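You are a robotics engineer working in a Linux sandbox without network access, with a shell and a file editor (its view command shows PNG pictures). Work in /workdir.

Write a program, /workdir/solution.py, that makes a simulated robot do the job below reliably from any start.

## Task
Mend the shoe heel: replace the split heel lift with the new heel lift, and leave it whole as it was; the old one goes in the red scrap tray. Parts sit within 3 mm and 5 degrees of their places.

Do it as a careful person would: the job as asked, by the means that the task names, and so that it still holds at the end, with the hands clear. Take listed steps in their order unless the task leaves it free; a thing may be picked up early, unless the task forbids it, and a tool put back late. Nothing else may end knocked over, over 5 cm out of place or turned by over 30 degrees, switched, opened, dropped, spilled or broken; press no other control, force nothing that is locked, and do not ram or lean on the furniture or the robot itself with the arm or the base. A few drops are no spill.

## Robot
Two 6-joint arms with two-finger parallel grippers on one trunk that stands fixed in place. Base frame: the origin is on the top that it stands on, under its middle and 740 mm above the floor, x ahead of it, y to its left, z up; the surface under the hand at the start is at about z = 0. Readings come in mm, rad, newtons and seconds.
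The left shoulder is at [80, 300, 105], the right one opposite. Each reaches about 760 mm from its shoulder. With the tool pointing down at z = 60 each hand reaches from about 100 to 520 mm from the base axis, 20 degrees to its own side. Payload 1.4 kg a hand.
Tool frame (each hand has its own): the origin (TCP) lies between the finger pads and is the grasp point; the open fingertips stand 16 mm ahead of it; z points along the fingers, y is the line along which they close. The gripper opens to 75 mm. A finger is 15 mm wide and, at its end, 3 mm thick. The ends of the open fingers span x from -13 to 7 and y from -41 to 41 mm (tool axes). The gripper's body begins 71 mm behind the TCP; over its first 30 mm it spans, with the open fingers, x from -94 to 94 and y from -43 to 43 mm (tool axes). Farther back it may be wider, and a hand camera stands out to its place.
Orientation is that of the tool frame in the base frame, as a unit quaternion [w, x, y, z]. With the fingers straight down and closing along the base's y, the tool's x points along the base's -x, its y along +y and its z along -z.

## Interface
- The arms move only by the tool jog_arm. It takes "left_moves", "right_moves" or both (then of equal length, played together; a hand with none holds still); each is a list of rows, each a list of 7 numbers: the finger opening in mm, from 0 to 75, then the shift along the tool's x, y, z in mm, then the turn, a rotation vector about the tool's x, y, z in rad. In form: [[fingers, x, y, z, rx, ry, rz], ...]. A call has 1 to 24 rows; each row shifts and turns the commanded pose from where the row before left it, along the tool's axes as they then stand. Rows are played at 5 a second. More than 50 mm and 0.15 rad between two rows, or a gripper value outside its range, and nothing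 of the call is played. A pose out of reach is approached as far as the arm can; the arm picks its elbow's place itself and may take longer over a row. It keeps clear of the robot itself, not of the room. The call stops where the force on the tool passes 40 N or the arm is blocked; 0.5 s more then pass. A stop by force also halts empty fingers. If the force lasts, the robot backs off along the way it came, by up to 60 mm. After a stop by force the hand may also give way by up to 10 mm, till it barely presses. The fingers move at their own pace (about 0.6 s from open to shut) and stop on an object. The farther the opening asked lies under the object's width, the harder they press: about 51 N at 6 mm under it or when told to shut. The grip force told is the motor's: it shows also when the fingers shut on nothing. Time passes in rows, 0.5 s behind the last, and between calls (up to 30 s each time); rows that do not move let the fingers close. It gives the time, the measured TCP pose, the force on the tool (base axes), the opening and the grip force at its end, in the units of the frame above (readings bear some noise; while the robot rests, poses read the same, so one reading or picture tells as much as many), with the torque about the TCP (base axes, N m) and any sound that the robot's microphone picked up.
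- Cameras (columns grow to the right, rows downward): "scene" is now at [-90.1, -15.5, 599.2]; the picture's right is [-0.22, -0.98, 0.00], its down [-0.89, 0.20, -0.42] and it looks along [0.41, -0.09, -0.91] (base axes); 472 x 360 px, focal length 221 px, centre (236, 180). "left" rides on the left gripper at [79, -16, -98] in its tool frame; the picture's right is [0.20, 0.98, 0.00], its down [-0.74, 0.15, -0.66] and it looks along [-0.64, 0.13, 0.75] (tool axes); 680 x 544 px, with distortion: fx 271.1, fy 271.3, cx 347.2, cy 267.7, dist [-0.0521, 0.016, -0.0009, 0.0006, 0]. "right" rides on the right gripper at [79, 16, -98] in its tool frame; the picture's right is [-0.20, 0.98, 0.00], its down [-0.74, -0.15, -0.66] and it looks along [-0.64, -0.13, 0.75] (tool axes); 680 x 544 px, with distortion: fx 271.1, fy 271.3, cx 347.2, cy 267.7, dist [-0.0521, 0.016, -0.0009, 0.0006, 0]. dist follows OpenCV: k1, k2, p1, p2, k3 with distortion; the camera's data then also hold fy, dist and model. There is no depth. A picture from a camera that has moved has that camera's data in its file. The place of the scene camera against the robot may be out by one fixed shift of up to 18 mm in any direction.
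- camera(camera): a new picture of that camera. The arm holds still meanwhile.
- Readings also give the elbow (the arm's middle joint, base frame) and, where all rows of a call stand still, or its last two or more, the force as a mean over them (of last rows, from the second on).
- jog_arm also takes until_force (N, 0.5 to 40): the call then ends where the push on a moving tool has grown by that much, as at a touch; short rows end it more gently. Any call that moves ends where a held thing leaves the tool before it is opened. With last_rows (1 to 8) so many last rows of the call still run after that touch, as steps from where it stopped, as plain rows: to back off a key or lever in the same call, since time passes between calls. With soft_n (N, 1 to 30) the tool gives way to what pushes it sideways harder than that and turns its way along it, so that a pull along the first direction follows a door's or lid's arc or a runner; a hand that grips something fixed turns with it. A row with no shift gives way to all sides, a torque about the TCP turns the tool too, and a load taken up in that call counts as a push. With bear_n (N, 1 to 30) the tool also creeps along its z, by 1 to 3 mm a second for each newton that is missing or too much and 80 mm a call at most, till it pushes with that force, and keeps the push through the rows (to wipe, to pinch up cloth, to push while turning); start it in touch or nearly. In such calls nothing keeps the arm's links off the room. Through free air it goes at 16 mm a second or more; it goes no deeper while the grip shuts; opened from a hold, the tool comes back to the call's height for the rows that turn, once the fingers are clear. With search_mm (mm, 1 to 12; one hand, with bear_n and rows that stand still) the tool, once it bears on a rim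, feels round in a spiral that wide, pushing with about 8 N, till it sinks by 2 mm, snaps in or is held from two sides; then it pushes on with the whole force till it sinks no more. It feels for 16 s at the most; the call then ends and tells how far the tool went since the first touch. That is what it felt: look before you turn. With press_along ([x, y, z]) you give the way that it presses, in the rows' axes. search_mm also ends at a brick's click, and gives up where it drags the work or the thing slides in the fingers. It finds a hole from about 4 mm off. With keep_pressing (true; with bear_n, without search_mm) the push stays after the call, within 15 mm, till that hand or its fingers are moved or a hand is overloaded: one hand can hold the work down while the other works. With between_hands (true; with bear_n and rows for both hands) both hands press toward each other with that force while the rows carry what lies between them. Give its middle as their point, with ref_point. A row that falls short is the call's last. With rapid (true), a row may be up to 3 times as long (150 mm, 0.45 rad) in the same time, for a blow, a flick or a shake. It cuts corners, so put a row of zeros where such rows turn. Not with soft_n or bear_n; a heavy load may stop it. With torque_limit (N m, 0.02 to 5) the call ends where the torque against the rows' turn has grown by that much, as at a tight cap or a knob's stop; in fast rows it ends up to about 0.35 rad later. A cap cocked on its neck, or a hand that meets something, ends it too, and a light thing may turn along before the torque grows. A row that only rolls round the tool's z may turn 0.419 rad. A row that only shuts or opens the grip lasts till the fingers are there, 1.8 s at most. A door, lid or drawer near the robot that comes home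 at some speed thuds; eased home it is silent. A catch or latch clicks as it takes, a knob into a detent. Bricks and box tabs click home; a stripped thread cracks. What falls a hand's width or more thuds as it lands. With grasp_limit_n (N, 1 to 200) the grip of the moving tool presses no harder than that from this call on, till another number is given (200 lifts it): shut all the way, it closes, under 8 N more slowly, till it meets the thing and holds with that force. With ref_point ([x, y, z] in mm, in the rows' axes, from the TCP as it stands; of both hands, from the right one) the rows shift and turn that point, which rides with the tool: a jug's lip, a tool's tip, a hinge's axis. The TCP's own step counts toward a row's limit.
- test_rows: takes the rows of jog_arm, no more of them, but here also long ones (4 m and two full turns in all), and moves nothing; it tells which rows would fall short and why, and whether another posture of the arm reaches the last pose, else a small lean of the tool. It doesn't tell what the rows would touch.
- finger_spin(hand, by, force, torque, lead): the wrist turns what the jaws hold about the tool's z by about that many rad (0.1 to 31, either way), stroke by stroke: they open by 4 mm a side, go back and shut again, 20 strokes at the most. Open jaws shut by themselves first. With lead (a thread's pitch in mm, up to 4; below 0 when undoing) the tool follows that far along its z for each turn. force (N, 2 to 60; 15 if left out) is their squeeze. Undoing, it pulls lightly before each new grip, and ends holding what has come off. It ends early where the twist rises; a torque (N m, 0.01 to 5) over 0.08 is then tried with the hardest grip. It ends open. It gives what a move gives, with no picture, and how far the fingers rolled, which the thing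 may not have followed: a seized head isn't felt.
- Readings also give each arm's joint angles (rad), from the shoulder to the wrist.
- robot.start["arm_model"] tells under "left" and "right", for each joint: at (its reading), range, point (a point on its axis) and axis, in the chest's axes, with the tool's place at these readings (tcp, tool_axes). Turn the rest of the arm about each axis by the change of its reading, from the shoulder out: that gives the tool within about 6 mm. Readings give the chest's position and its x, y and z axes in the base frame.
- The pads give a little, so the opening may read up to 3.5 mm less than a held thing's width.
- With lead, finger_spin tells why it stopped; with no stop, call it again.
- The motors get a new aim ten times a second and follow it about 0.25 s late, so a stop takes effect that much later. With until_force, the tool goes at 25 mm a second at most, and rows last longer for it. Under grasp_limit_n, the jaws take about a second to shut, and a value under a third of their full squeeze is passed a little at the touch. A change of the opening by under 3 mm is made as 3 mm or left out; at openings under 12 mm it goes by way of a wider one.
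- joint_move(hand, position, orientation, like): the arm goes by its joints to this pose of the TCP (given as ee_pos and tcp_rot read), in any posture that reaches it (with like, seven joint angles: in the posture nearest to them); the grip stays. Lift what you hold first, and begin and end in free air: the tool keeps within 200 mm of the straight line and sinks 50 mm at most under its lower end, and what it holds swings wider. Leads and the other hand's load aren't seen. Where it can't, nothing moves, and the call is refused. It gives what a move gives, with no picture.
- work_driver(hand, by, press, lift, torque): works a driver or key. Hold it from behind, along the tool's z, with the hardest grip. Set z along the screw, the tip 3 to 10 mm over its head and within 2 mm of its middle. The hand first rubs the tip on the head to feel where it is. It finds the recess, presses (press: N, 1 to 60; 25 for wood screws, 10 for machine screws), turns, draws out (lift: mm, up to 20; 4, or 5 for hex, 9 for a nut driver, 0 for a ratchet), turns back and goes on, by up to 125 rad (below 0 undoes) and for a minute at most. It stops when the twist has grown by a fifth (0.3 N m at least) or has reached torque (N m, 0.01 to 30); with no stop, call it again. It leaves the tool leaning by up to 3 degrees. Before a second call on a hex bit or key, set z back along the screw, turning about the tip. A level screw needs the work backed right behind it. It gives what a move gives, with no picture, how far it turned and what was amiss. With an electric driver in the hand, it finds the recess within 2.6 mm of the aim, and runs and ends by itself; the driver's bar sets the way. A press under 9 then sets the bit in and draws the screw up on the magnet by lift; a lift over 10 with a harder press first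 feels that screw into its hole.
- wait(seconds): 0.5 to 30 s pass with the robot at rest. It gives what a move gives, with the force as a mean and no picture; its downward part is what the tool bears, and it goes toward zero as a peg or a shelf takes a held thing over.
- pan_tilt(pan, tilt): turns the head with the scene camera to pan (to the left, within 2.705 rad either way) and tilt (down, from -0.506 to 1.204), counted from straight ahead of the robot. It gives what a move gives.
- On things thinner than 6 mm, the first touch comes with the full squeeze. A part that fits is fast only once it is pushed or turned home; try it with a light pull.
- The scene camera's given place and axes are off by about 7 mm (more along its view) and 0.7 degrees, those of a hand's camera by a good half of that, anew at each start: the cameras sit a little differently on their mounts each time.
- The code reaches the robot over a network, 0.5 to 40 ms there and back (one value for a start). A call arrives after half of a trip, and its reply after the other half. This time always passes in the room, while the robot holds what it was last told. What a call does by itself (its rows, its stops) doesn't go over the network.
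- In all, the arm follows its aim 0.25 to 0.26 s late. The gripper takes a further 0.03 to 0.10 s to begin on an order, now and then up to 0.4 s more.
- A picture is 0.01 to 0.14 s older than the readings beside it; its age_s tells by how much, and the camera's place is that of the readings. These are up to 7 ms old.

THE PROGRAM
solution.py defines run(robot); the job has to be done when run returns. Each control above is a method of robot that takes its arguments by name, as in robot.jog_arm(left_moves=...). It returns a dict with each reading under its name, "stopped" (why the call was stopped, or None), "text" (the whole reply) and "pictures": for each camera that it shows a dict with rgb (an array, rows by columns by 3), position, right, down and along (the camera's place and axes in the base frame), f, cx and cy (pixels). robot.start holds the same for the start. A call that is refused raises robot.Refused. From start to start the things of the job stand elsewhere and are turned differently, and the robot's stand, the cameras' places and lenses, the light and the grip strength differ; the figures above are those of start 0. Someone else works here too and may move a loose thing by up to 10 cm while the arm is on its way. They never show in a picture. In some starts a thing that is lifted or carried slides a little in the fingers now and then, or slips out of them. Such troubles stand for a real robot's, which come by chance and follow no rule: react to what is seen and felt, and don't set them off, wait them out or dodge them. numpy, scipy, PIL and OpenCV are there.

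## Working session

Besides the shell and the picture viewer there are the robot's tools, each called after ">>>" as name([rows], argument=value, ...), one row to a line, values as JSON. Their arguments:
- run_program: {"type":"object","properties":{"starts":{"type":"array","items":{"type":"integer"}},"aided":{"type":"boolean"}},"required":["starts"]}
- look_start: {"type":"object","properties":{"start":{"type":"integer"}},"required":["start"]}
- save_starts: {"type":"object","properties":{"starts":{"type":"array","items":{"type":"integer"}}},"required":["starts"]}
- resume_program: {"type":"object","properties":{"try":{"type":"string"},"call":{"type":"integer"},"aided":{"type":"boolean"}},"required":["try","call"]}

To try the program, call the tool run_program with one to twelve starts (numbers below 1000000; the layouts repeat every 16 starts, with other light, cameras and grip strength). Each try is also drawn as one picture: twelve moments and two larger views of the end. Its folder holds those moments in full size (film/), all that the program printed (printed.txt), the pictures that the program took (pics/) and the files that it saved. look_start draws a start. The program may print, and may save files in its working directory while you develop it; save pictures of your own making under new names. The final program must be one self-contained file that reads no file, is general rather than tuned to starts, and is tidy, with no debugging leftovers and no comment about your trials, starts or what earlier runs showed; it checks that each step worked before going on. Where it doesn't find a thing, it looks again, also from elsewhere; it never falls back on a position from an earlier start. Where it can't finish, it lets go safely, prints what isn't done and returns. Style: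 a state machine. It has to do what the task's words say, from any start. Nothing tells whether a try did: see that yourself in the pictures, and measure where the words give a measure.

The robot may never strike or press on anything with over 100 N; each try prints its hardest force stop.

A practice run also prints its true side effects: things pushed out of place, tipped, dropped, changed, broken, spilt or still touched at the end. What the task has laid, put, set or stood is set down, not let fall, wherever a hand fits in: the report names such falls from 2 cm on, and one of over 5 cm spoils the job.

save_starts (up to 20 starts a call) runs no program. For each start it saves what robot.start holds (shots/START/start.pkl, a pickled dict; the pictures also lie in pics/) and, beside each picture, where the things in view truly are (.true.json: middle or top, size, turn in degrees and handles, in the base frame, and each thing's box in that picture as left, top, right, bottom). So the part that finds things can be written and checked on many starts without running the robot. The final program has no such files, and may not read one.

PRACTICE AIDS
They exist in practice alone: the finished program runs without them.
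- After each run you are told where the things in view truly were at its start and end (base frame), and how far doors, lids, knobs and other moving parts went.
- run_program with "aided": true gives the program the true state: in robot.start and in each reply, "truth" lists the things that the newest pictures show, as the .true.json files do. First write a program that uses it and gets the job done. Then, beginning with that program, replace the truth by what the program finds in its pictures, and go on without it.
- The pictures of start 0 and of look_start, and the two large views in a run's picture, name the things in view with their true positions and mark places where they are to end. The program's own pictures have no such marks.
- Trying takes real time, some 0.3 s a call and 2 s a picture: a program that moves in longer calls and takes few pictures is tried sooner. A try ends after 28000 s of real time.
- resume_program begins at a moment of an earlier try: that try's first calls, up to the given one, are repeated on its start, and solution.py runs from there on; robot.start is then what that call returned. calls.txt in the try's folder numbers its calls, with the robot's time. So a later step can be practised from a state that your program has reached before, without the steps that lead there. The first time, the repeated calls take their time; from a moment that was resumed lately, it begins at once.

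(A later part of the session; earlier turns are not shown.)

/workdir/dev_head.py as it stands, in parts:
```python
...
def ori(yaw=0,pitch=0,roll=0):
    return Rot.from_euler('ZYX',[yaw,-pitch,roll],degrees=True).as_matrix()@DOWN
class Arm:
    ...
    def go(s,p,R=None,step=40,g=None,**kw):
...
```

>>> run_program(starts=[0], aided=true)

```text
start 0: the program ran to its end; ended at 14 s after 17 calls; force stops 0; side effects: none; picture: runs/003_start0/film.png
truly, at the start (base frame, mm): new heel lift middle [407.0, 247.0, 6.0], turned 49.0 degrees; sound heel lift middle [250.0, 71.0, 120.0], turned -90.0 degrees; rubber heel tip middle [250.0, 70.0, 132.0], turned -90.0 degrees; split heel lift middle [250.0, 71.0, 108.0], turned -90.0 degrees; red scrap tray top [320.0, -300.0, 4.0], turned -90.0 degrees; red scrap tray middle [320.0, -300.0, 15.0], turned -90.0 degrees; narrow heel lift middle [312.0, 350.0, 22.0], turned 0.0 degrees; lift board middle [310.0, 300.0, 8.0], turned -90.0 degrees; leaflet middle [608.0, 265.0, 133.0], turned -88.0 degrees; mended loafer middle [578.0, -387.0, 44.0], turned -82.0 degrees; mended loafer middle [682.0, -373.0, 44.0], turned -82.0 degrees
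truly, at the end (base frame, mm): new heel lift middle [407.0, 247.0, 6.0], turned 49.0 degrees; sound heel lift middle [250.0, 71.0, 120.0], turned -87.0 degrees; rubber heel tip middle [250.0, 70.0, 132.0], turned -90.0 degrees; split heel lift middle [250.0, 71.0, 108.0], turned -87.0 degrees; red scrap tray top [320.0, -300.0, 4.0], turned -90.0 degrees; red scrap tray middle [320.0, -300.0, 15.0], turned -90.0 degrees; mended loafer middle [578.0, -387.0, 44.0], turned -82.0 degrees; lift board middle [310.0, 300.0, 8.0], turned -90.0 degrees; narrow heel lift middle [312.0, 350.0, 22.0], turned 0.0 degrees; mended loafer middle [682.0, -373.0, 44.0], turned -82.0 degrees; leaflet middle [608.0, 265.0, 133.0], turned -88.0 degrees
left go [400. 290. 200.] err [ -0.3   0.5 -47.4] [-1.03 -1.26  0.11] F [-3.3, 0.7, -1.4] open 74.9 0.0 None t 1.1 []
time: 1.1
left_ee_pos: [399.7, 290.5, 152.6]
left_tcp_rot: [0.011, -0.001, 1.0, -0.009]
left_ft_force: [-3.3, 0.7, -1.4]
left_ft_torque: [-0.01, -0.06, -0.02]
left_opening: 74.9
left_grasp_force: 0.0
left_joint angles: [0.016, 0.435, 0.0, 1.18, 1.506, 1.552, 0.019]
left_elbow: [191.0, 297.9, 345.0]
left hand out of reach, approached as far as the arm can: row 2 (row 2: joint 4 at its end (1 is at the shoulder); short by 18.0 mm and 0.0 rad)
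right_ee_pos: [399.5, -292.0, 122.2]
right_tcp_rot: [-0.004, 0.004, 1.0, 0.011]
right_ft_force: [-0.2, -0.3, 0.2]
right_ft_torque: [-0.01, 0.0, 0.01]
right_opening: 74.9
right_grasp_force: 0.2
right_joint angles: [0.01, 0.447, 0.0, 1.29, 1.414, 1.548, 0.019]
right_elbow: [194.0, -298.9, 343.1]
left joints allow a turn about the tool's z of: [2.094, -2.094]
chest position: [-0.1, 0.2, 105.0]
chest axes: [[1.0, 0.0, 0.0], [0.0, 1.0, 0.0], [0.0, 0.0, 1.0]]
head pan, tilt: [-0.218, 1.136]
left go [380. 270. 200.] err [ -8.    0.2 -49.8] [-1.13  3.1  -0.72] F [1.7, 0.7, 1.1] open 74.9 0.1 None t 2.4 []
taken
left go [440. 270. 150.] err [ -1.8  -3.3 -47.1] [-0.57 -1.21 -0.07] F [-3.0, -0.9, -2.0] open 74.9 0.1 None t 3.3 []
left go [440. 220. 200.] err [ -4.2  -1.  -55.6] [-0.96  2.16 -1.5 ] F [-0.4, 0.6, -0.4] open 74.9 0.1 None t 4.3 []
left go [330. 240. 220.] err [  6.6   0.3 -59. ] [ 0.57  0.34 -0.11] F [0.1, 0.0, -1.5] open 74.9 0.1 None t 5.7 []
left go [250. 140. 170.] err [  0.1   2.3 -44.5] [0.57 1.05 2.51] F [1.7, -2.3, 1.5] open 74.9 0.1 None t 8.8 []
left go [250.  70. 165.] err [ -1.6   6.1 -42.4] [-0.08  0.4  -0.89] F [-0.9, 2.4, -1.3] open 74.9 0.0 None t 9.7 []
left go [250.  70. 165.] err [ -4.5   3.5 -42.1] [-0.51  0.03 -2.26] F [-2.1, 2.7, -0.3] open 74.9 0.1 None t 11.3 []
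left go [250.  70. 165.] err [ -8.3  -1.6 -42.7] [-0.11  2.06 -3.21] F [-0.8, -1.4, 3.3] open 74.9 0.0 None t 13.7 []
```

```bash
cd /workdir; ls -R runs/003_start0; cat runs/003_start0/calls.txt
```

```text
runs/003_start0:
calls.txt
film
film.png
pics
printed.txt
solution.py

runs/003_start0/film:
00_0s.png
01_0s.png
02_6s.png
03_6s.png
04_6s.png
05_11s.png
06_11s.png
07_14s.png
08_14s.png
09_14s.png
10_14s.png
11_14s.png

runs/003_start0/pics:
000_left.json
000_left.png
000_right.json
000_right.png
000_scene.json
000_scene.png
003_left.json
003_left.png
005_left.json
005_left.png
007_left.json
007_left.png
011_left.json
011_left.png
013_left.json
013_left.png
016_left.json
016_left.png
018_left.json
018_left.png
019_scene.json
019_scene.png
1 1.1 s jog_arm
2 2.4 s jog_arm
3 2.4 s camera
4 3.3 s jog_arm
5 3.4 s camera
6 4.3 s jog_arm
7 4.3 s camera
8 5.7 s jog_arm
9 8.8 s jog_arm
10 8.8 s camera
11 9.7 s jog_arm
12 9.8 s camera
13 11.3 s jog_arm
14 11.3 s camera
15 13.7 s jog_arm
16 13.7 s camera
17 13.7 s camera
```

View /workdir/runs/003_start0/film.png

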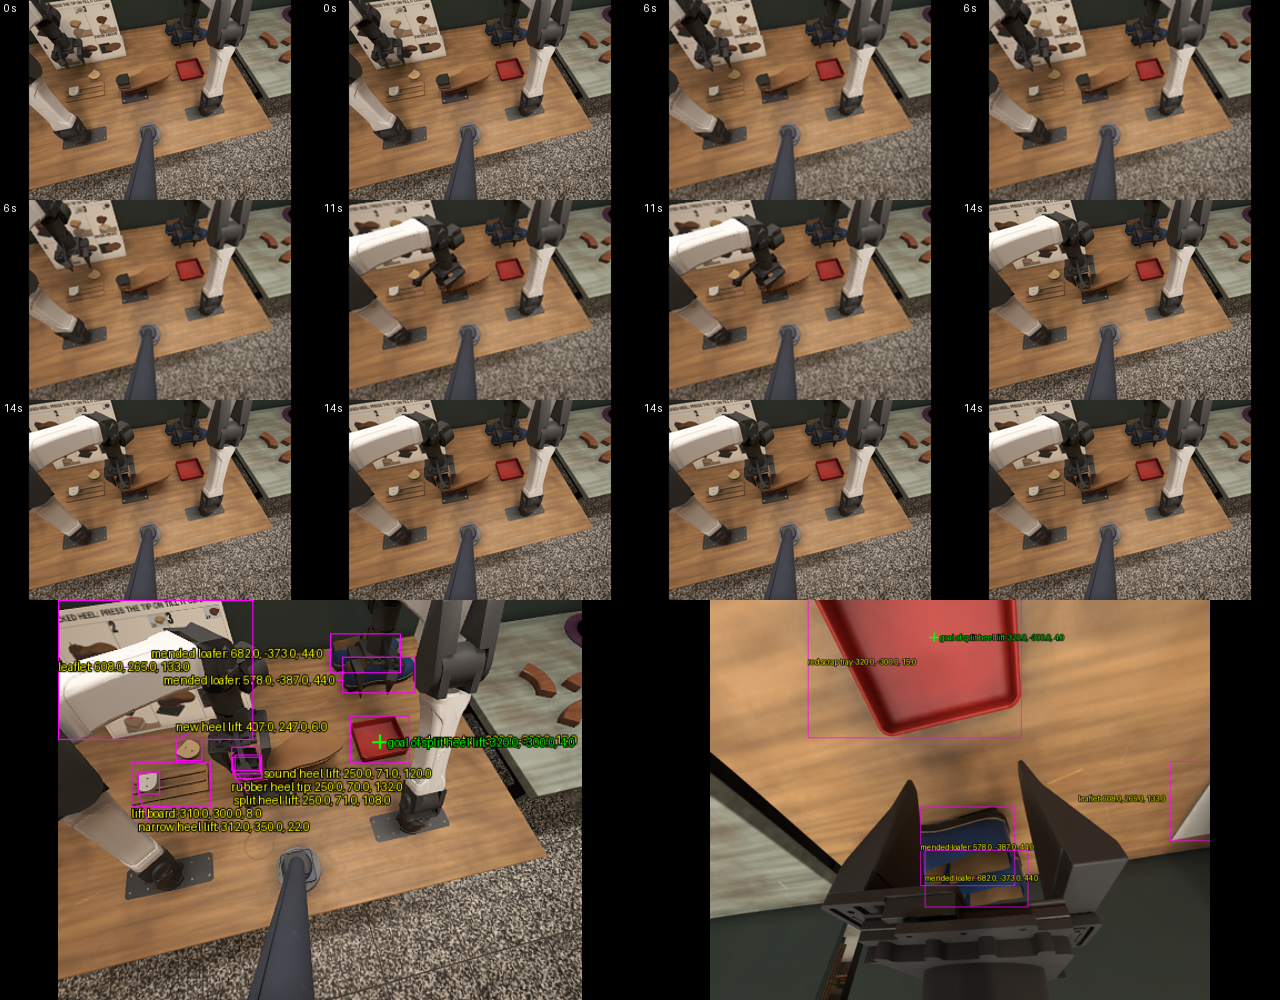

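```bash
cd /workdir; cat > mont.py <<'EOF'
import sys
from PIL import Image, ImageDraw
def mont(files,out,cols=3,scale=1,crop=None,rot=0):
    ims=[]
    for f in files:
        im=Image.open(f).convert('RGB')
        if crop: im=im.crop(crop)
        if rot: im=im.rotate(rot,expand=True)
        im=im.resize((int(im.width*scale),int(im.height*scale)),Image.LANCZOS)
        ImageDraw.Draw(im).text((3,3),'/'.join(f.split('/')[-3:]).replace('pics/',''),fill=(0,255,0))
        ims.append(im)
    w=max(i.width for i in ims);h=max(i.height for i in ims)
    W=Image.new('RGB',(w*min(cols,len(ims)),h*((len(ims)+cols-1)//cols)))
    for k,i in enumerate(ims): W.paste(i,((k%cols)*w,(k//cols)*h))
    W.save(out)
if __name__=='__main__':
    import argparse
    a=argparse.ArgumentParser();a.add_argument('f',nargs='+');a.add_argument('-o',default='tmp/m.png');a.add_argument('-c',type=int,default=3);a.add_argument('-s',type=float,default=1);a.add_argument('-b');a.add_argument('-r',type=int,default=0)
    a=a.parse_args(); mont(a.f,a.o,a.c,a.s,tuple(map(int,a.b.split(','))) if a.b else None,a.r)
EOF
python3 mont.py runs/003_start0/pics/0{03,07,11,13,16,18}_left.png -r 180
```

```text
(no output)
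```

View /workdir/tmp/m.png

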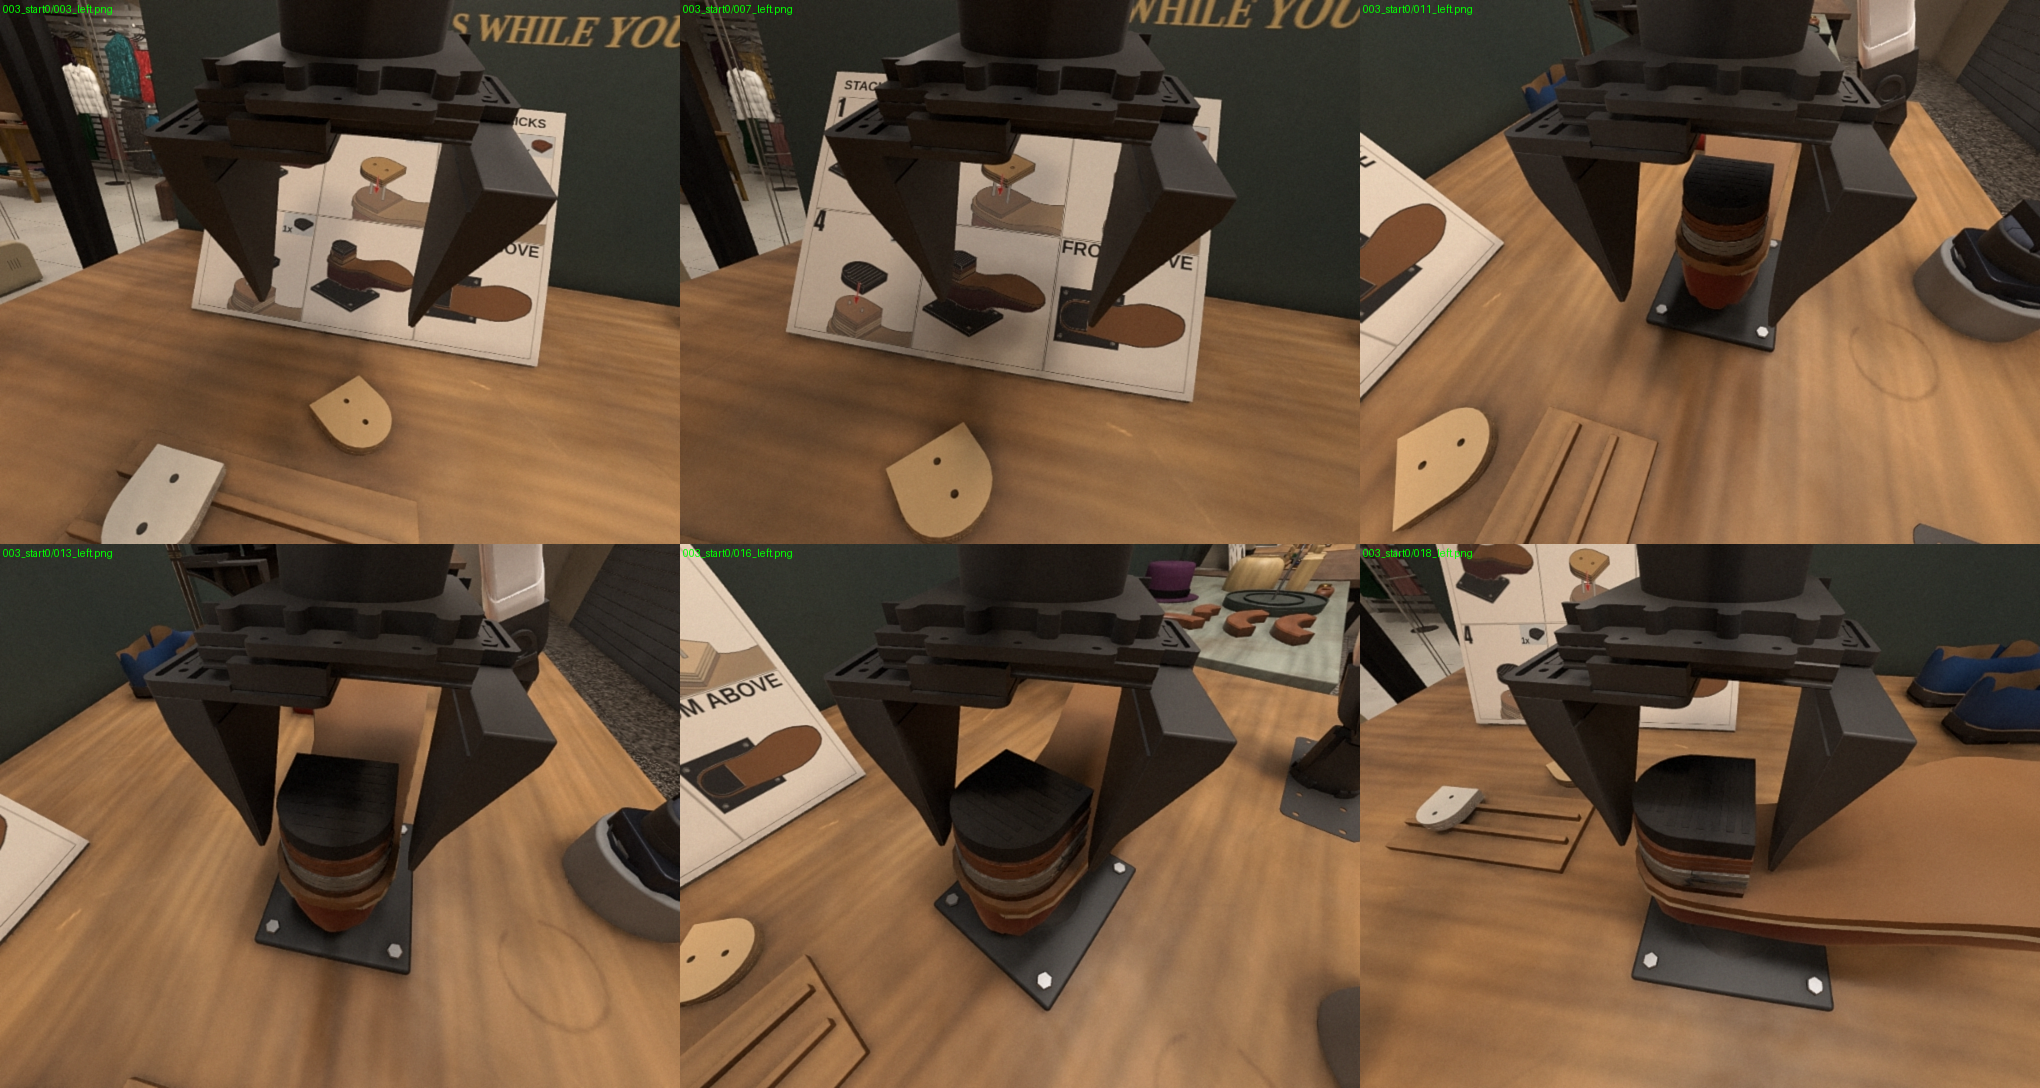

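```bash
cd /workdir; cat > kin.py <<'EOF'
import numpy as np, pickle
from scipy.spatial.transform import Rotation as Rot
from dev_head import *
class Kin:
    def __init__(s,start,hand):
        m=start['arm_model'][hand]; k=[i for i,a in enumerate(m['axis']) if np.linalg.norm(a)>.5]
        s.k=k
        s.at=np.array(m['at'])[k]; s.lim=np.array(m['range'])[k]; s.pt=np.array(m['point'])[k]+start['chest position']
        s.ax=np.array(m['axis'])[k]; s.ax/=np.linalg.norm(s.ax,axis=1)[:,None]
        s.tcp=np.array(m['tcp'])+start['chest position']; s.R=Rot.from_matrix(np.array(m['tool_axes']).T).as_matrix()
    def fk(s,q):
        R=np.eye(3);t=np.zeros(3);A=[];P=[]
        for a,p,d in zip(s.ax,s.pt,q-s.at):
            A.append(R@a);P.append(R@p+t)
            Q=cv2.Rodrigues(a*d)[0]; t=t+R@(p-Q@p); R=R@Q
        return R@s.tcp+t,R@s.R,np.array(A),np.array(P)
    def ik(s,p,R,q=None):
        q=s.at.copy() if q is None else q.copy()
        for i in range(60):
            pc,Rc,A,P=s.fk(q)
            e=np.r_[p-pc,200*cv2.Rodrigues(R@Rc.T)[0].ravel()]
            if np.abs(e).max()<.05: break
            J=np.vstack([np.cross(A,pc-P).T,200*A.T])
            d=np.linalg.solve(J.T@J+25*np.eye(6),J.T@e); q+=d*min(1,.4/np.abs(d).max())
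        m=np.minimum(q-s.lim[:,0],s.lim[:,1]-q)
        return q,(m.min() if np.abs(e).max()<.5 else -9)
if __name__=='__main__':
    d=pickle.load(open('shots/0/start.pkl','rb'))
    K=Kin(d,'left')
    print(K.fk(np.array([0.016, 0.435, 1.18, 1.506, 1.552, 0.019]))[:2])
    print('max z vs r (cols) and pitch (rows)')
    rs=np.arange(100,720,40); print('   ',rs)
    for pitch in [0,5,10,15,20,30,45]:
        row=[]
        for r in rs:
            zs=[z for z in range(0,400,5) if K.ik(np.array([60+r,300,z]),ori(0,pitch))[1]>0]
            row.append(f'{min(zs)}-{max(zs)}' if zs else '-')
        print(pitch,row)
EOF
time python3 kin.py
```

```text
(array([399.44, 290.84, 152.47]), array([[-1.  , -0.  ,  0.02],
       [-0.  ,  1.  , -0.02],
       [-0.02, -0.02, -1.  ]]))
max z vs r (cols) and pitch (rows)
    [100 140 180 220 260 300 340 380 420 460 500 540 580 620 660 700]
0 ['0-145', '0-165', '0-175', '0-180', '0-175', '0-165', '0-150', '0-125', '0-90', '0-30', '-', '-', '-', '-', '-', '-']
5 ['0-155', '0-175', '0-190', '0-195', '0-195', '0-190', '0-175', '0-155', '0-125', '0-75', '-', '-', '-', '-', '-', '-']
10 ['0-165', '0-190', '0-205', '0-215', '0-215', '0-210', '0-200', '0-185', '0-155', '0-115', '0-45', '-', '-', '-', '-', '-']
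15 ['0-180', '0-205', '0-225', '0-235', '0-235', '0-235', '0-225', '0-210', '0-185', '0-150', '0-95', '-', '-', '-', '-', '-']
20 ['0-190', '0-220', '0-240', '0-255', '0-260', '0-255', '0-250', '0-235', '0-215', '0-185', '0-135', '0-55', '-', '-', '-', '-']
30 ['0-225', '0-260', '0-280', '0-295', '0-305', '0-305', '0-300', '0-290', '0-270', '0-245', '0-205', '0-150', '0-70', '-', '-', '-']
45 ['65-290', '0-325', '0-350', '0-365', '0-375', '0-375', '0-375', '0-365', '0-345', '0-320', '0-290', '0-250', '0-200', '0-135', '0-30', '-']
real	0m34.448s
user	0m34.289s
sys	0m0.055s
```

```bash
cd /workdir; cat > vis.py <<'EOF'
import numpy as np, cv2, json
from scipy.spatial.transform import Rotation as Rot
np.set_printoptions(precision=2, suppress=True, linewidth=160)
def load(f):
    d=json.load(open(f.replace('.png','.json'))); d['rgb']=cv2.imread(f)[:,:,::-1].copy(); return d
def KD(d): return np.array([[d['f'],0,d['cx']],[0,d.get('fy',d['f']),d['cy']],[0,0,1.]]),np.array(d.get('dist',[0,0,0,0,0.]),float)
def pose(d): return np.array(d['position'],float),Rot.from_matrix(np.array([d['right'],d['down'],d['along']]).T).as_matrix()
def proj(d,P,pr=None):
    p,R=pose(d) if pr is None else pr; K,D=KD(d)
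    return cv2.projectPoints(((np.asarray(P,float)-p)@R).reshape(-1,1,3),np.zeros(3),np.zeros(3),K,D)[0].reshape(-1,2)
def dshape(L,W,n=24):
    a=np.linspace(np.pi/2,3*np.pi/2,n); r=W/2
    return np.vstack([[L/2,r],np.c_[-L/2+r+r*np.cos(a),r*np.sin(a)],[L/2,-r],[L/2,r]])
def place(xy,c,yaw,z):
    a=np.radians(yaw); Q=np.array([[np.cos(a),-np.sin(a)],[np.sin(a),np.cos(a)]])
    return np.c_[xy@Q.T+np.array(c[:2]),np.full(len(xy),z)]
def zoom(d,box,s,lines=(),pts=(),gamma=1):
    x0,y0,x1,y1=box
    im=cv2.resize(d['rgb'][y0:y1,x0:x1],None,fx=s,fy=s,interpolation=cv2.INTER_CUBIC)
    im=(255*(im/255.)**gamma).astype(np.uint8)
    for l,c in lines: cv2.polylines(im,[np.round(((l-[x0,y0]+.5)*s-.5)*16).astype(np.int32)],False,c,1,cv2.LINE_AA,4)
    for l,c in pts:
        for q in l: cv2.circle(im,tuple(np.round(((q-[x0,y0]+.5)*s-.5)*16).astype(int)),24,c,-1,cv2.LINE_AA,4)
    return im
def save(im,f='tmp/m.png'): cv2.imwrite(f,im[:,:,::-1])
EOF
python3 -c "
from vis import *
ims=[]
for n in ['011','013','018']:
    d=load(f'runs/003_start0/pics/{n}_left.png')
    box=(240,100,460,400) if n!='011' else (220,180,440,480)
    ims.append(zoom(d,box,3,[(proj(d,place(dshape(56,54),(250,70),-90,138)),(0,255,0))],gamma=.6)[::-1,::-1])
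save(np.hstack(ims))
"
```

```text
(no output)
```

View /workdir/tmp/m.png

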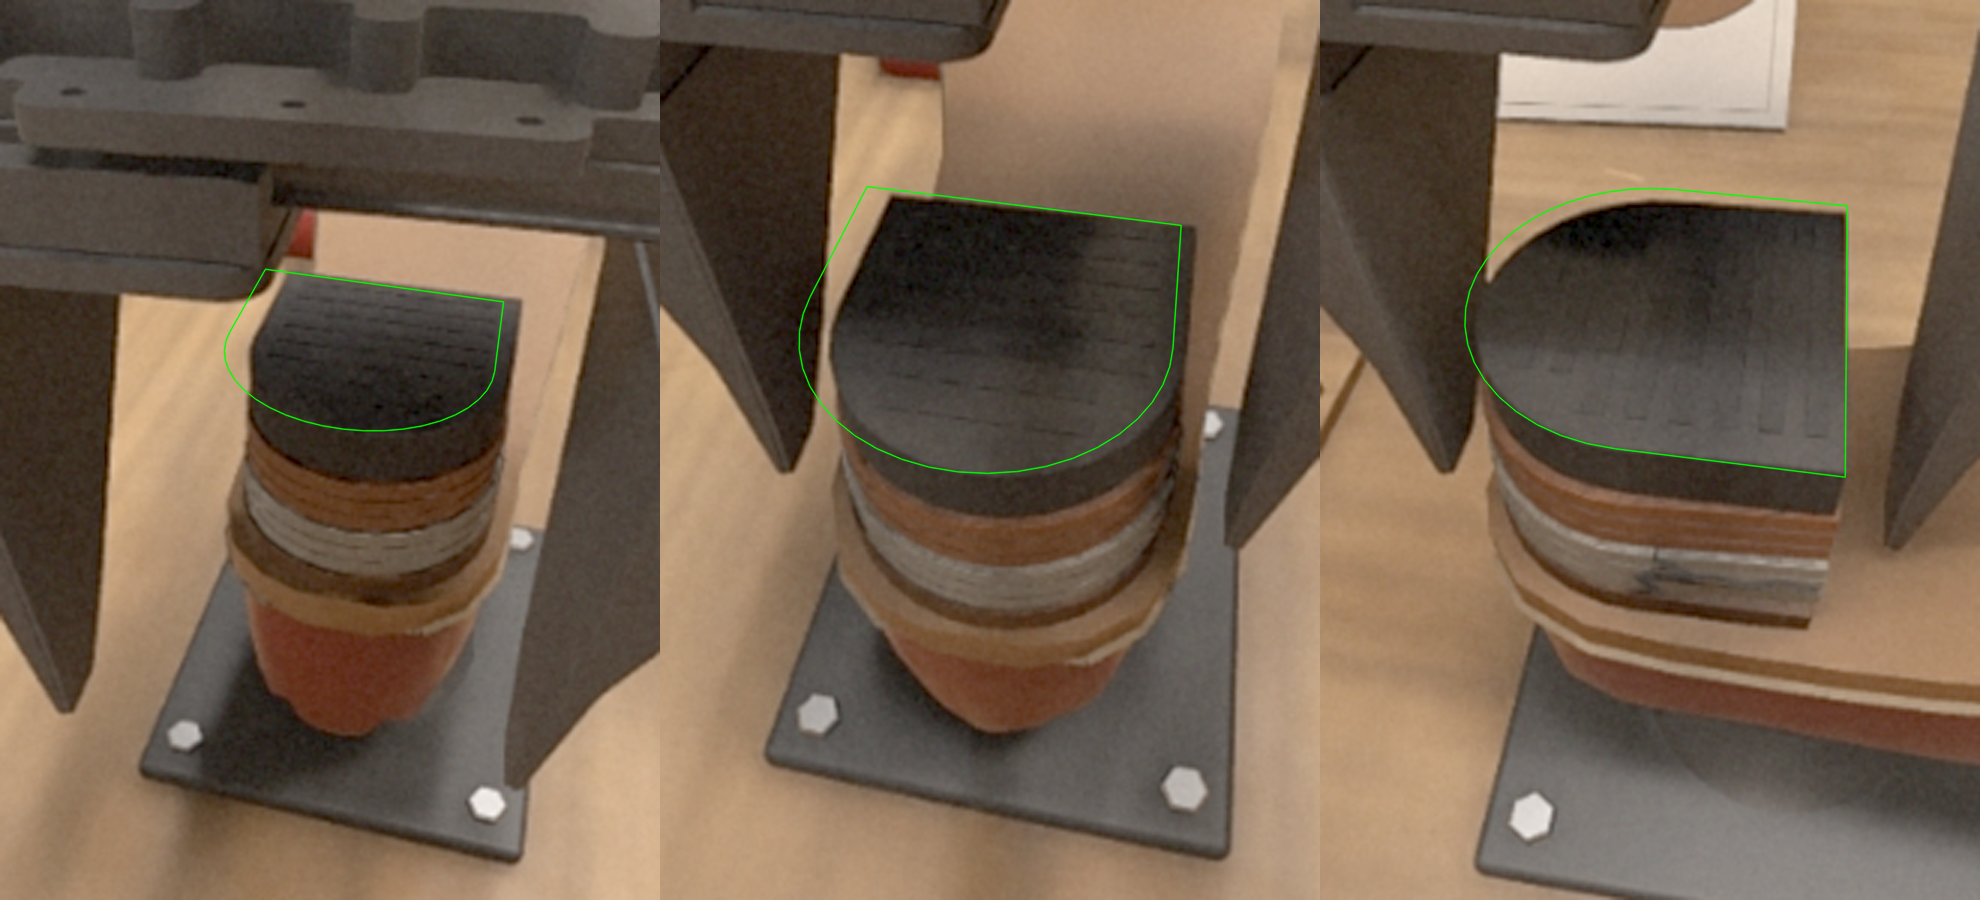

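```bash
cd /workdir; cat >> dev_head.py <<'EOF'
def hori(pitch=20,yaw=-90): return ori(yaw,pitch)
EOF
cat dev_head.py > solution.py; cat >> solution.py <<'EOF'
def run(robot):
    L=Arm(robot,'left')
    L.go([330,280,190],ori(-20,20))
    L.go([250,110,190],ori(-90,25))
    L.go([250,71,175],ori(-90,25))
    robot.camera(camera='left')
    for ax in range(3):
        e=np.eye(3)[ax]
        for d in [1]*6+[-1]*10+[1]*4:
            L.go(L.p+e*d)
            print('    q',L.last['left_joint angles'])
    print(robot.wait(seconds=2)['text'])
    print(robot.test_rows(left_moves=[[75,0,0,-100,0,0,0]]))
    for k in range(3):
        L.go(L.p+[0,0,15]); L.go(L.p+[0,0,-15])
        L.go(L.p+[15,0,0]); L.go(L.p+[-15,0,0])
        L.go(L.p+[0,15,0]); L.go(L.p+[0,-15,0])
EOF
```

```text
(no output)
```

>>> run_program(starts=[0], aided=true)

```text
start 0: the program ran to its end; ended at 64 s after 84 calls; force stops 0; side effects: none; picture: runs/004_start0/film.png
truly, at the start (base frame, mm): new heel lift middle [407.0, 247.0, 6.0], turned 49.0 degrees; sound heel lift middle [250.0, 71.0, 120.0], turned -90.0 degrees; rubber heel tip middle [250.0, 70.0, 132.0], turned -90.0 degrees; split heel lift middle [250.0, 71.0, 108.0], turned -90.0 degrees; red scrap tray top [320.0, -300.0, 4.0], turned -90.0 degrees; red scrap tray middle [320.0, -300.0, 15.0], turned -90.0 degrees; narrow heel lift middle [312.0, 350.0, 22.0], turned 0.0 degrees; lift board middle [310.0, 300.0, 8.0], turned -90.0 degrees; leaflet middle [608.0, 265.0, 133.0], turned -88.0 degrees; mended loafer middle [578.0, -387.0, 44.0], turned -82.0 degrees; mended loafer middle [682.0, -373.0, 44.0], turned -82.0 degrees
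truly, at the end (base frame, mm): new heel lift middle [407.0, 247.0, 6.0], turned 49.0 degrees; sound heel lift middle [250.0, 71.0, 120.0], turned -90.0 degrees; rubber heel tip middle [250.0, 70.0, 132.0], turned -90.0 degrees; split heel lift middle [250.0, 71.0, 108.0], turned -90.0 degrees; red scrap tray top [320.0, -300.0, 4.0], turned -90.0 degrees; red scrap tray middle [320.0, -300.0, 15.0], turned -90.0 degrees; mended loafer middle [578.0, -387.0, 44.0], turned -82.0 degrees; lift board middle [310.0, 300.0, 8.0], turned -90.0 degrees; mended loafer middle [682.0, -373.0, 44.0], turned -82.0 degrees; narrow heel lift middle [312.0, 350.0, 22.0], turned 0.0 degrees; leaflet middle [608.0, 265.0, 133.0], turned -88.0 degrees
oot_top_z': [0.0, 16.0]}, {'name': 'mended loafer', 'centre': [682.0, -373.0, 44.0], 'size': [265.0, 92.0, 87.0], 'yaw': -82.0, 'tilt': 0, 'foot_top_z': [0.0, 87.0]}, {'name': 'narrow heel lift', 'centre': [312.0, 350.0, 22.0], 'size': [53.0, 48.0, 12.0], 'yaw': 0.0, 'tilt': 0, 'foot_top_z': [16.0, 28.0]}, {'name': 'leaflet', 'centre': [608.0, 265.0, 133.0], 'size': [420.0, 193.0, 265.0], 'yaw': -88.0, 'tilt': 0, 'foot_top_z': [0.0, 265.0]}], 'pictures': {}}
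left go [250.  71. 190.] err [ 0.3 -2.7 -0.9] [-1.32 -0.56 -0.29] F [-1.5, 1.4, -2.0] open 74.9 0.1 None t 51.7 []
left go [250.  71. 175.] err [-3.9  1.9  5.2] [-0.    0.76 -0.33] F [1.5, 0.0, 1.3] open 74.9 0.1 None t 52.4 []
left go [265.  71. 175.] err [-8.8  5.3 -2.4] [0.92 1.19 0.48] F [-1.9, 1.2, -2.1] open 74.9 0.1 None t 53.2 []
left go [250.  71. 175.] err [ 2.1  2.2 -1.7] [ 0.74  1.15 -0.42] F [2.1, -1.5, 2.2] open 74.9 0.0 None t 53.9 []
left go [250.  86. 175.] err [-0.7 -3.9 -0.7] [0.35 0.7  0.18] F [2.8, -2.1, 1.7] open 74.9 0.1 None t 54.6 []
left go [250.  71. 175.] err [-4.5  7.6 -0.6] [ 0.5   0.76 -0.33] F [-0.7, 1.8, -1.7] open 74.9 0.1 None t 55.3 []
left go [250.  71. 190.] err [2.7 0.1 1.7] [-1.5  -1.05 -0.26] F [-0.5, 1.4, -2.2] open 74.9 0.0 None t 56.1 []
left go [250.  71. 175.] err [-0.8  3.5  7.6] [-0.26  0.18 -0.29] F [0.9, 0.6, 0.7] open 74.9 0.0 None t 56.8 []
left go [265.  71. 175.] err [-8.7  4.7 -3. ] [1.09 1.33 0.37] F [-2.0, 1.2, -1.5] open 74.9 0.0 None t 57.5 []
left go [250.  71. 175.] err [ 1.8  0.8 -2.3] [ 0.92  1.13 -0.5 ] F [2.3, -1.6, 1.4] open 74.9 0.0 None t 58.2 []
left go [250.  86. 175.] err [ 0.4 -4.2 -0.9] [0.43 0.82 0.32] F [1.5, -1.2, 1.3] open 74.9 0.1 None t 59.0 []
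left go [250.  71. 175.] err [-3.9  7.2 -0.7] [ 0.5   0.91 -0.37] F [-0.4, 2.1, -1.2] open 74.9 0.1 None t 59.7 []
left go [250.  71. 190.] err [ 3.2 -0.8  1.1] [-1.5  -1.05 -0.26] F [-1.4, 1.7, -1.7] open 74.9 0.0 None t 60.4 []
left go [250.  71. 175.] err [-1.8  3.9  4.5] [ 0.09  0.5  -0.36] F [0.1, 0.1, 0.8] open 74.9 0.0 None t 61.2 []
left go [265.  71. 175.] err [-9.1  5.2 -3.3] [1.   1.23 0.31] F [-1.6, 0.1, -2.3] open 74.9 0.1 None t 61.9 []
left go [250.  71. 175.] err [ 1.8  1.3 -2.6] [ 0.74  1.15 -0.42] F [2.3, -1.8, 0.8] open 74.9 0.0 None t 62.6 []
left go [250.  86. 175.] err [ 0.8 -4.2 -0.4] [0.35 0.58 0.37] F [1.9, -2.3, 2.0] open 74.9 0.1 None t 63.3 []
left go [250.  71. 175.] err [-3.5  7.5 -0.9] [ 0.41  0.66 -0.4 ] F [-0.1, 0.4, -1.0] open 74.9 0.1 None t 64.1 []
```

```bash
cd /workdir; cut -c1-200 runs/004_start0/printed.txt | head -126 | sed 's/open 74.9.*None//' | awk '/^left go/{printf "%s",$0;next}{print}' | sed 's/left go//; s/\[\]//; s/  */ /g'; grep -n "left_ft_force" -A14 runs/004_start0/printed.txt | cut -c1-600 | head -30
```

```text
 [330. 280. 190.] err [-1.8 4.8 2.8] [0.82 1.11 2.58] F [0.5, 0.9, 2.6] t 1.3 left go [250. 110. 190.] err [ 1.1 5.9 -2.5] [ 0.6 -0.47 2.01] F [-1.6, 1.5, -0.6] t 3.9 []left go [250. 71. 175.] err [-8.8 10. -3.7] [ 1.25 1.56 -0.84] F [-1.6, 1.4, -1.4] t 4.8 []left go [251. 71. 175.] err [-8.4 7.9 -2.3] [ 0.84 1.37 -0.55] F [-1.2, 2.3, -1.6] t 5.5 [] q [0.801, -0.079, 0.0, 1.71, 1.215, 1.264, -0.726]
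 [252. 71. 175.] err [-8.9 7.6 -2.2] [ 0.74 1.31 -0.46] F [-2.2, 2.1, -1.2] t 6.3 q [0.801, -0.079, 0.0, 1.71, 1.213, 1.262, -0.728]
 [253. 71. 175.] err [-8.8 7.2 -2.1] [ 0.68 1.25 -0.36] F [-1.5, 1.3, -1.9] t 7.0 q [0.799, -0.075, 0.0, 1.707, 1.213, 1.262, -0.728]
 [254. 71. 175.] err [-8. 5.9 -0.8] [ 0.5 1.11 -0.25] F [-1.9, 0.9, -2.4] t 7.7 q [0.798, -0.07, 0.0, 1.698, 1.213, 1.262, -0.728]
 [255. 71. 175.] err [-8.4 6. -1.5] [ 0.66 1.27 -0.28] F [-1.2, 1.8, -1.5] t 8.5 q [0.796, -0.066, 0.0, 1.696, 1.213, 1.262, -0.728]
 [256. 71. 175.] err [-9.1 6.2 -1.4] [ 0.58 1.19 -0.26] F [-2.1, 1.8, -1.7] t 9.2 q [0.796, -0.066, 0.0, 1.696, 1.213, 1.262, -0.728]
 [255. 71. 175.] err [-8.1 6. -1.6] [ 0.66 1.27 -0.28] F [-1.3, 2.6, -1.6] t 9.9 q [0.796, -0.066, 0.0, 1.696, 1.213, 1.262, -0.728]
 [254. 71. 175.] err [-7.5 5.6 -1.4] [ 0.6 1.17 -0.34] F [-1.2, 0.4, -0.5] t 10.6 q [0.798, -0.066, 0.0, 1.696, 1.213, 1.262, -0.728]
 [253. 71. 175.] err [-7. 5.3 -1.3] [ 0.6 1.17 -0.34] F [-1.5, 1.7, -1.4] t 11.4 q [0.799, -0.066, 0.0, 1.696, 1.213, 1.262, -0.728]
 [252. 71. 175.] err [-6.3 5.1 -1.2] [ 0.58 1.15 -0.42] F [-1.0, 0.7, -0.8] t 12.1 q [0.801, -0.066, 0.0, 1.696, 1.213, 1.262, -0.726]
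 [251. 71. 175.] err [-5.4 4.9 -1.1] [ 0.58 1.15 -0.42] F [-0.2, 1.1, 0.4] t 12.8 q [0.801, -0.066, 0.0, 1.695, 1.213, 1.262, -0.726]
 [250. 71. 175.] err [-4.5 4.9 -1. ] [ 0.58 1.15 -0.42] F [-0.1, 2.2, 0.4] t 13.6 q [0.801, -0.066, 0.0, 1.695, 1.213, 1.264, -0.726]
 [249. 71. 175.] err [-3.6 4.7 -1. ] [ 0.6 1.17 -0.34] F [1.1, 1.1, 0.4] t 14.3 q [0.801, -0.066, 0.0, 1.695, 1.213, 1.264, -0.724]
 [248. 71. 175.] err [-2.6 4.7 -1. ] [ 0.6 1.17 -0.34] F [0.4, 1.1, -0.2] t 15.0 q [0.801, -0.066, 0.0, 1.695, 1.213, 1.264, -0.723]
 [247. 71. 175.] err [-2.5 4. -0.8] [ 0.5 1.23 -0.44] F [0.5, 0.3, 0.4] t 15.7 q [0.805, -0.068, 0.0, 1.695, 1.213, 1.264, -0.719]
 [246. 71. 175.] err [-1. 3.2 -1. ] [ 0.41 1.17 -0.34] F [1.7, -0.5, 0.7] t 16.5 q [0.806, -0.068, 0.0, 1.696, 1.21, 1.264, -0.719]
 [247. 71. 175.] err [-2.4 2.7 -1. ] [ 0.41 1.17 -0.34] F [0.9, -0.1, -0.2] t 17.2 q [0.808, -0.068, 0.0, 1.696, 1.208, 1.264, -0.717]
 [248. 71. 175.] err [-3.4 2.6 -0.7] [ 0.41 1.17 -0.34] F [-0.5, 0.1, 0.3] t 17.9 q [0.808, -0.068, 0.0, 1.696, 1.208, 1.264, -0.717]
 [249. 71. 175.] err [-4.4 2.6 -0.8] [ 0.41 1.17 -0.34] F [0.3, 1.3, -1.0] t 18.6 q [0.808, -0.066, 0.0, 1.696, 1.208, 1.264, -0.717]
 [250. 71. 175.] err [-4.9 3. -0.8] [ 0.43 1.19 -0.26] F [0.5, -0.2, 0.5] t 19.4 q [0.806, -0.066, 0.0, 1.695, 1.208, 1.264, -0.717]
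 [250. 72. 175.] err [-4.8 2.1 -0.9] [ 0.43 1.19 -0.26] F [0.7, -0.4, -0.9] t 20.1 q [0.806, -0.066, 0.0, 1.695, 1.208, 1.264, -0.717]
 [250. 73. 175.] err [-4. 1.6 -0.9] [ 0.43 1.22 -0.1 ] F [-0.5, 1.1, -0.1] t 20.8 q [0.803, -0.066, 0.0, 1.695, 1.208, 1.264, -0.717]
 [250. 74. 175.] err [-4.1 0.6 -0.8] [ 0.43 1.22 -0.1 ] F [-0.6, 0.9, 0.3] t 21.6 q [0.803, -0.066, 0.0, 1.695, 1.208, 1.264, -0.717]
 [250. 75. 175.] err [-3.9 -0.2 -0.8] [ 0.43 1.22 -0.1 ] F [-0.3, -1.9, 0.6] t 22.3 q [0.803, -0.068, 0.0, 1.695, 1.208, 1.264, -0.717]
 [250. 76. 175.] err [-3.8 -1.1 -0.8] [ 0.43 1.22 -0.1 ] F [0.2, -0.7, 1.2] t 23.0 q [0.803, -0.068, 0.0, 1.695, 1.208, 1.264, -0.719]
 [250. 77. 175.] err [-3.7 -2. -0.8] [ 0.43 1.06 -0.07] F [-0.1, -0.6, 0.2] t 23.7 q [0.801, -0.068, 0.0, 1.696, 1.208, 1.262, -0.719]
 [250. 76. 175.] err [-3.7 -1. -0.8] [ 0.43 1.06 -0.07] F [-0.4, -1.5, 0.6] t 24.4 q [0.801, -0.068, 0.0, 1.696, 1.208, 1.264, -0.719]
 [250. 75. 175.] err [-3.7 0. -0.8] [ 0.43 1.06 -0.07] F [0.0, -0.2, 0.6] t 25.2 q [0.801, -0.068, 0.0, 1.696, 1.208, 1.264, -0.719]
 [250. 74. 175.] err [-3.9 0.8 -0.8] [ 0.43 1.06 -0.07] F [1.0, 0.0, 1.0] t 25.9 q [0.803, -0.068, 0.0, 1.696, 1.208, 1.264, -0.717]
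 [250. 73. 175.] err [-4. 1.6 -0.8] [ 0.43 1.06 -0.07] F [-0.2, -0.7, 0.0] t 26.6 q [0.803, -0.068, 0.0, 1.696, 1.208, 1.264, -0.717]
 [250. 72. 175.] err [-4.2 2.4 -0.9] [ 0.35 1.11 -0.25] F [-0.6, -0.7, -1.1] t 27.4 q [0.805, -0.066, 0.0, 1.696, 1.208, 1.264, -0.717]
 [250. 71. 175.] err [-4.3 3.2 -0.8] [ 0.35 1.11 -0.25] F [0.2, 0.9, -0.6] t 28.1 q [0.805, -0.066, 0.0, 1.695, 1.208, 1.264, -0.717]
 [250. 70. 175.] err [-4.7 3.9 -0.9] [ 0.33 1.09 -0.32] F [-1.0, 1.7, 0.1] t 28.8 q [0.806, -0.066, 0.0, 1.695, 1.208, 1.264, -0.717]
 [250. 69. 175.] err [-4.8 4.7 -0.9] [ 0.33 1.09 -0.32] F [-0.9, 1.2, -0.9] t 29.5 q [0.808, -0.066, 0.0, 1.695, 1.208, 1.264, -0.717]
 [250. 68. 175.] err [-4.8 5.6 -0.8] [ 0.33 1.09 -0.32] F [-0.8, 1.1, -0.2] t 30.3 q [0.808, -0.066, 0.0, 1.695, 1.208, 1.264, -0.716]
 [250. 67. 175.] err [-4.8 6.5 -0.8] [ 0.33 1.09 -0.32] F [-1.4, 1.3, -1.0] t 31.0 q [0.808, -0.066, 0.0, 1.695, 1.208, 1.264, -0.716]
 [250. 68. 175.] err [-4.8 5.5 -0.8] [ 0.33 1.09 -0.32] F [-1.4, 1.1, -1.1] t 31.7 q [0.808, -0.066, 0.0, 1.695, 1.208, 1.264, -0.716]
 [250. 69. 175.] err [-4.7 4.5 -0.7] [ 0.33 1.09 -0.32] F [-0.6, 0.4, -0.1] t 32.5 q [0.808, -0.066, 0.0, 1.695, 1.208, 1.264, -0.717]
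 [250. 70. 175.] err [-4.6 3.6 -0.7] [ 0.33 1.09 -0.32] F [0.9, 0.3, -0.6] t 33.2 q [0.808, -0.066, 0.0, 1.695, 1.208, 1.264, -0.717]
 [250. 71. 175.] err [-4.3 2.9 -0.6] [ 0.35 1.11 -0.25] F [0.4, 0.3, -0.6] t 33.9 q [0.806, -0.066, 0.0, 1.695, 1.208, 1.264, -0.717]
 [250. 71. 176.] err [-4.3 2.9 -1.5] [ 0.35 1.11 -0.25] F [0.4, 0.5, -0.1] t 34.6 q [0.806, -0.066, 0.0, 1.695, 1.208, 1.264, -0.717]
 [250. 71. 177.] err [-4.2 2.9 -2.5] [ 0.35 1.11 -0.25] F [-0.1, -0.1, -0.8] t 35.4 q [0.805, -0.066, 0.0, 1.695, 1.208, 1.264, -0.717]
 [250. 71. 178.] err [-4.2 2.9 -3.4] [ 0.35 1.11 -0.25] F [-0.1, 0.8, -0.5] t 36.1 q [0.805, -0.066, 0.0, 1.693, 1.208, 1.264, -0.717]
 [250. 71. 179.] err [-4.1 2.9 -4.3] [ 0.25 1.05 -0.15] F [-1.9, 0.3, -1.2] t 36.8 q [0.805, -0.066, 0.0, 1.693, 1.208, 1.264, -0.717]
 [250. 71. 180.] err [-3.8 2.3 -4.4] [ 0.19 0.95 -0.21] F [-0.4, 0.9, -0.7] t 37.5 q [0.805, -0.066, 0.0, 1.689, 1.208, 1.264, -0.717]
 [250. 71. 181.] err [-3.9 1.9 -4.6] [ 0.09 0.85 -0.27] F [-2.0, 0.7, -1.2] t 38.3 q [0.806, -0.066, 0.0, 1.688, 1.208, 1.264, -0.717]
 [250. 71. 180.] err [-3.4 2. -3.3] [ 0.01 0.77 -0.25] F [-1.7, 1.4, -1.5] t 39.0 q [0.805, -0.066, 0.0, 1.686, 1.208, 1.264, -0.717]
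 [250. 71. 179.] err [-3.6 1.7 -2.3] [ 0.01 0.77 -0.25] F [-0.6, 0.9, -1.5] t 39.7 q [0.806, -0.066, 0.0, 1.686, 1.208, 1.264, -0.717]
 [250. 71. 178.] err [-3.7 1.6 -1.2] [ 0.01 0.77 -0.25] F [-0.7, 0.6, -0.8] t 40.5 q [0.806, -0.066, 0.0, 1.686, 1.208, 1.264, -0.717]
 [250. 71. 177.] err [-3.5 1.7 -0.2] [ 0.01 0.77 -0.25] F [-0.5, 0.3, 0.3] t 41.2 q [0.806, -0.066, 0.0, 1.686, 1.208, 1.264, -0.717]
 [250. 71. 176.] err [-3.6 1.6 0.8] [ 0.01 0.77 -0.25] F [-0.2, 0.8, 0.7] t 41.9 q [0.806, -0.066, 0.0, 1.686, 1.206, 1.264, -0.717]
 [250. 71. 175.] err [-3.7 1.5 1.7] [-0. 0.76 -0.33] F [0.5, -0.1, -0.1] t 42.6 q [0.808, -0.066, 0.0, 1.686, 1.206, 1.264, -0.717]
 [250. 71. 174.] err [-3.7 1.5 2.7] [-0. 0.76 -0.33] F [0.4, -0.6, 0.4] t 43.4 q [0.808, -0.066, 0.0, 1.686, 1.206, 1.264, -0.717]
 [250. 71. 173.] err [-3.1 1. 3.7] [-0.08 0.68 -0.32] F [-0.1, 0.1, 1.3] t 44.1 q [0.808, -0.066, 0.0, 1.686, 1.204, 1.264, -0.717]
 [250. 71. 172.] err [-2.8 0.3 4.9] [-0.15 0.58 -0.38] F [0.7, 0.0, 1.9] t 44.8 q [0.808, -0.066, 0.0, 1.688, 1.201, 1.264, -0.716]
 [250. 71. 171.] err [-2.2 -0.2 5.6] [-0.24 0.36 -0.25] F [0.2, -0.1, 1.9] t 45.5 q [0.808, -0.066, 0.0, 1.688, 1.197, 1.264, -0.717]
 [250. 71. 172.] err [-2.3 -0.3 4.6] [-0.24 0.36 -0.25] F [0.4, -0.3, 1.2] t 46.3 q [0.808, -0.066, 0.0, 1.688, 1.197, 1.264, -0.716]
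 [250. 71. 173.] err [-2.1 -0.1 3.5] [-0.32 0.44 -0.26] F [1.3, 0.8, 0.7] t 47.0 q [0.806, -0.066, 0.0, 1.688, 1.197, 1.264, -0.717]
 [250. 71. 174.] err [-2.2 -0.1 2.5] [-0.32 0.44 -0.26] F [0.4, -0.5, 0.8] t 47.7 q [0.808, -0.066, 0.0, 1.688, 1.197, 1.264, -0.717]
 [250. 71. 175.] err [-2. 0.1 1.5] [-0.32 0.44 -0.26] F [0.4, -0.6, 0.0] t 48.4 q [0.806, -0.066, 0.0, 1.688, 1.197, 1.264, -0.717]
time: 51.0
left_ee_pos: [248.0, 71.1, 176.4]
left_tcp_rot: [0.152, 0.691, 0.689, -0.158]
127:left_ft_force: [0.8, 0.2, 0.5]
128-left_mean force: [0.22, 0.02, 0.06]
129-left_ft_torque: [0.02, 0.03, -0.05]
130-left_opening: 74.9
131-left_grasp_force: 0.0
132-left_joint angles: [0.806, -0.066, 0.0, 1.688, 1.197, 1.264, -0.717]
133-left_elbow: [61.8, 297.7, 368.1]
134-right_ee_pos: [399.4, -292.1, 122.2]
135-right_tcp_rot: [-0.004, 0.004, 1.0, 0.011]
136-right_ft_force: [0.4, 0.6, -0.6]
137-right_mean force: [-0.14, 0.09, 0.11]
138-right_ft_torque: [-0.02, -0.02, -0.01]
139-right_opening: 74.9
140-right_grasp_force: 0.1
141-right_joint angles: [0.01, 0.447, 0.0, 1.29, 1.414, 1.548, 0.019]
```

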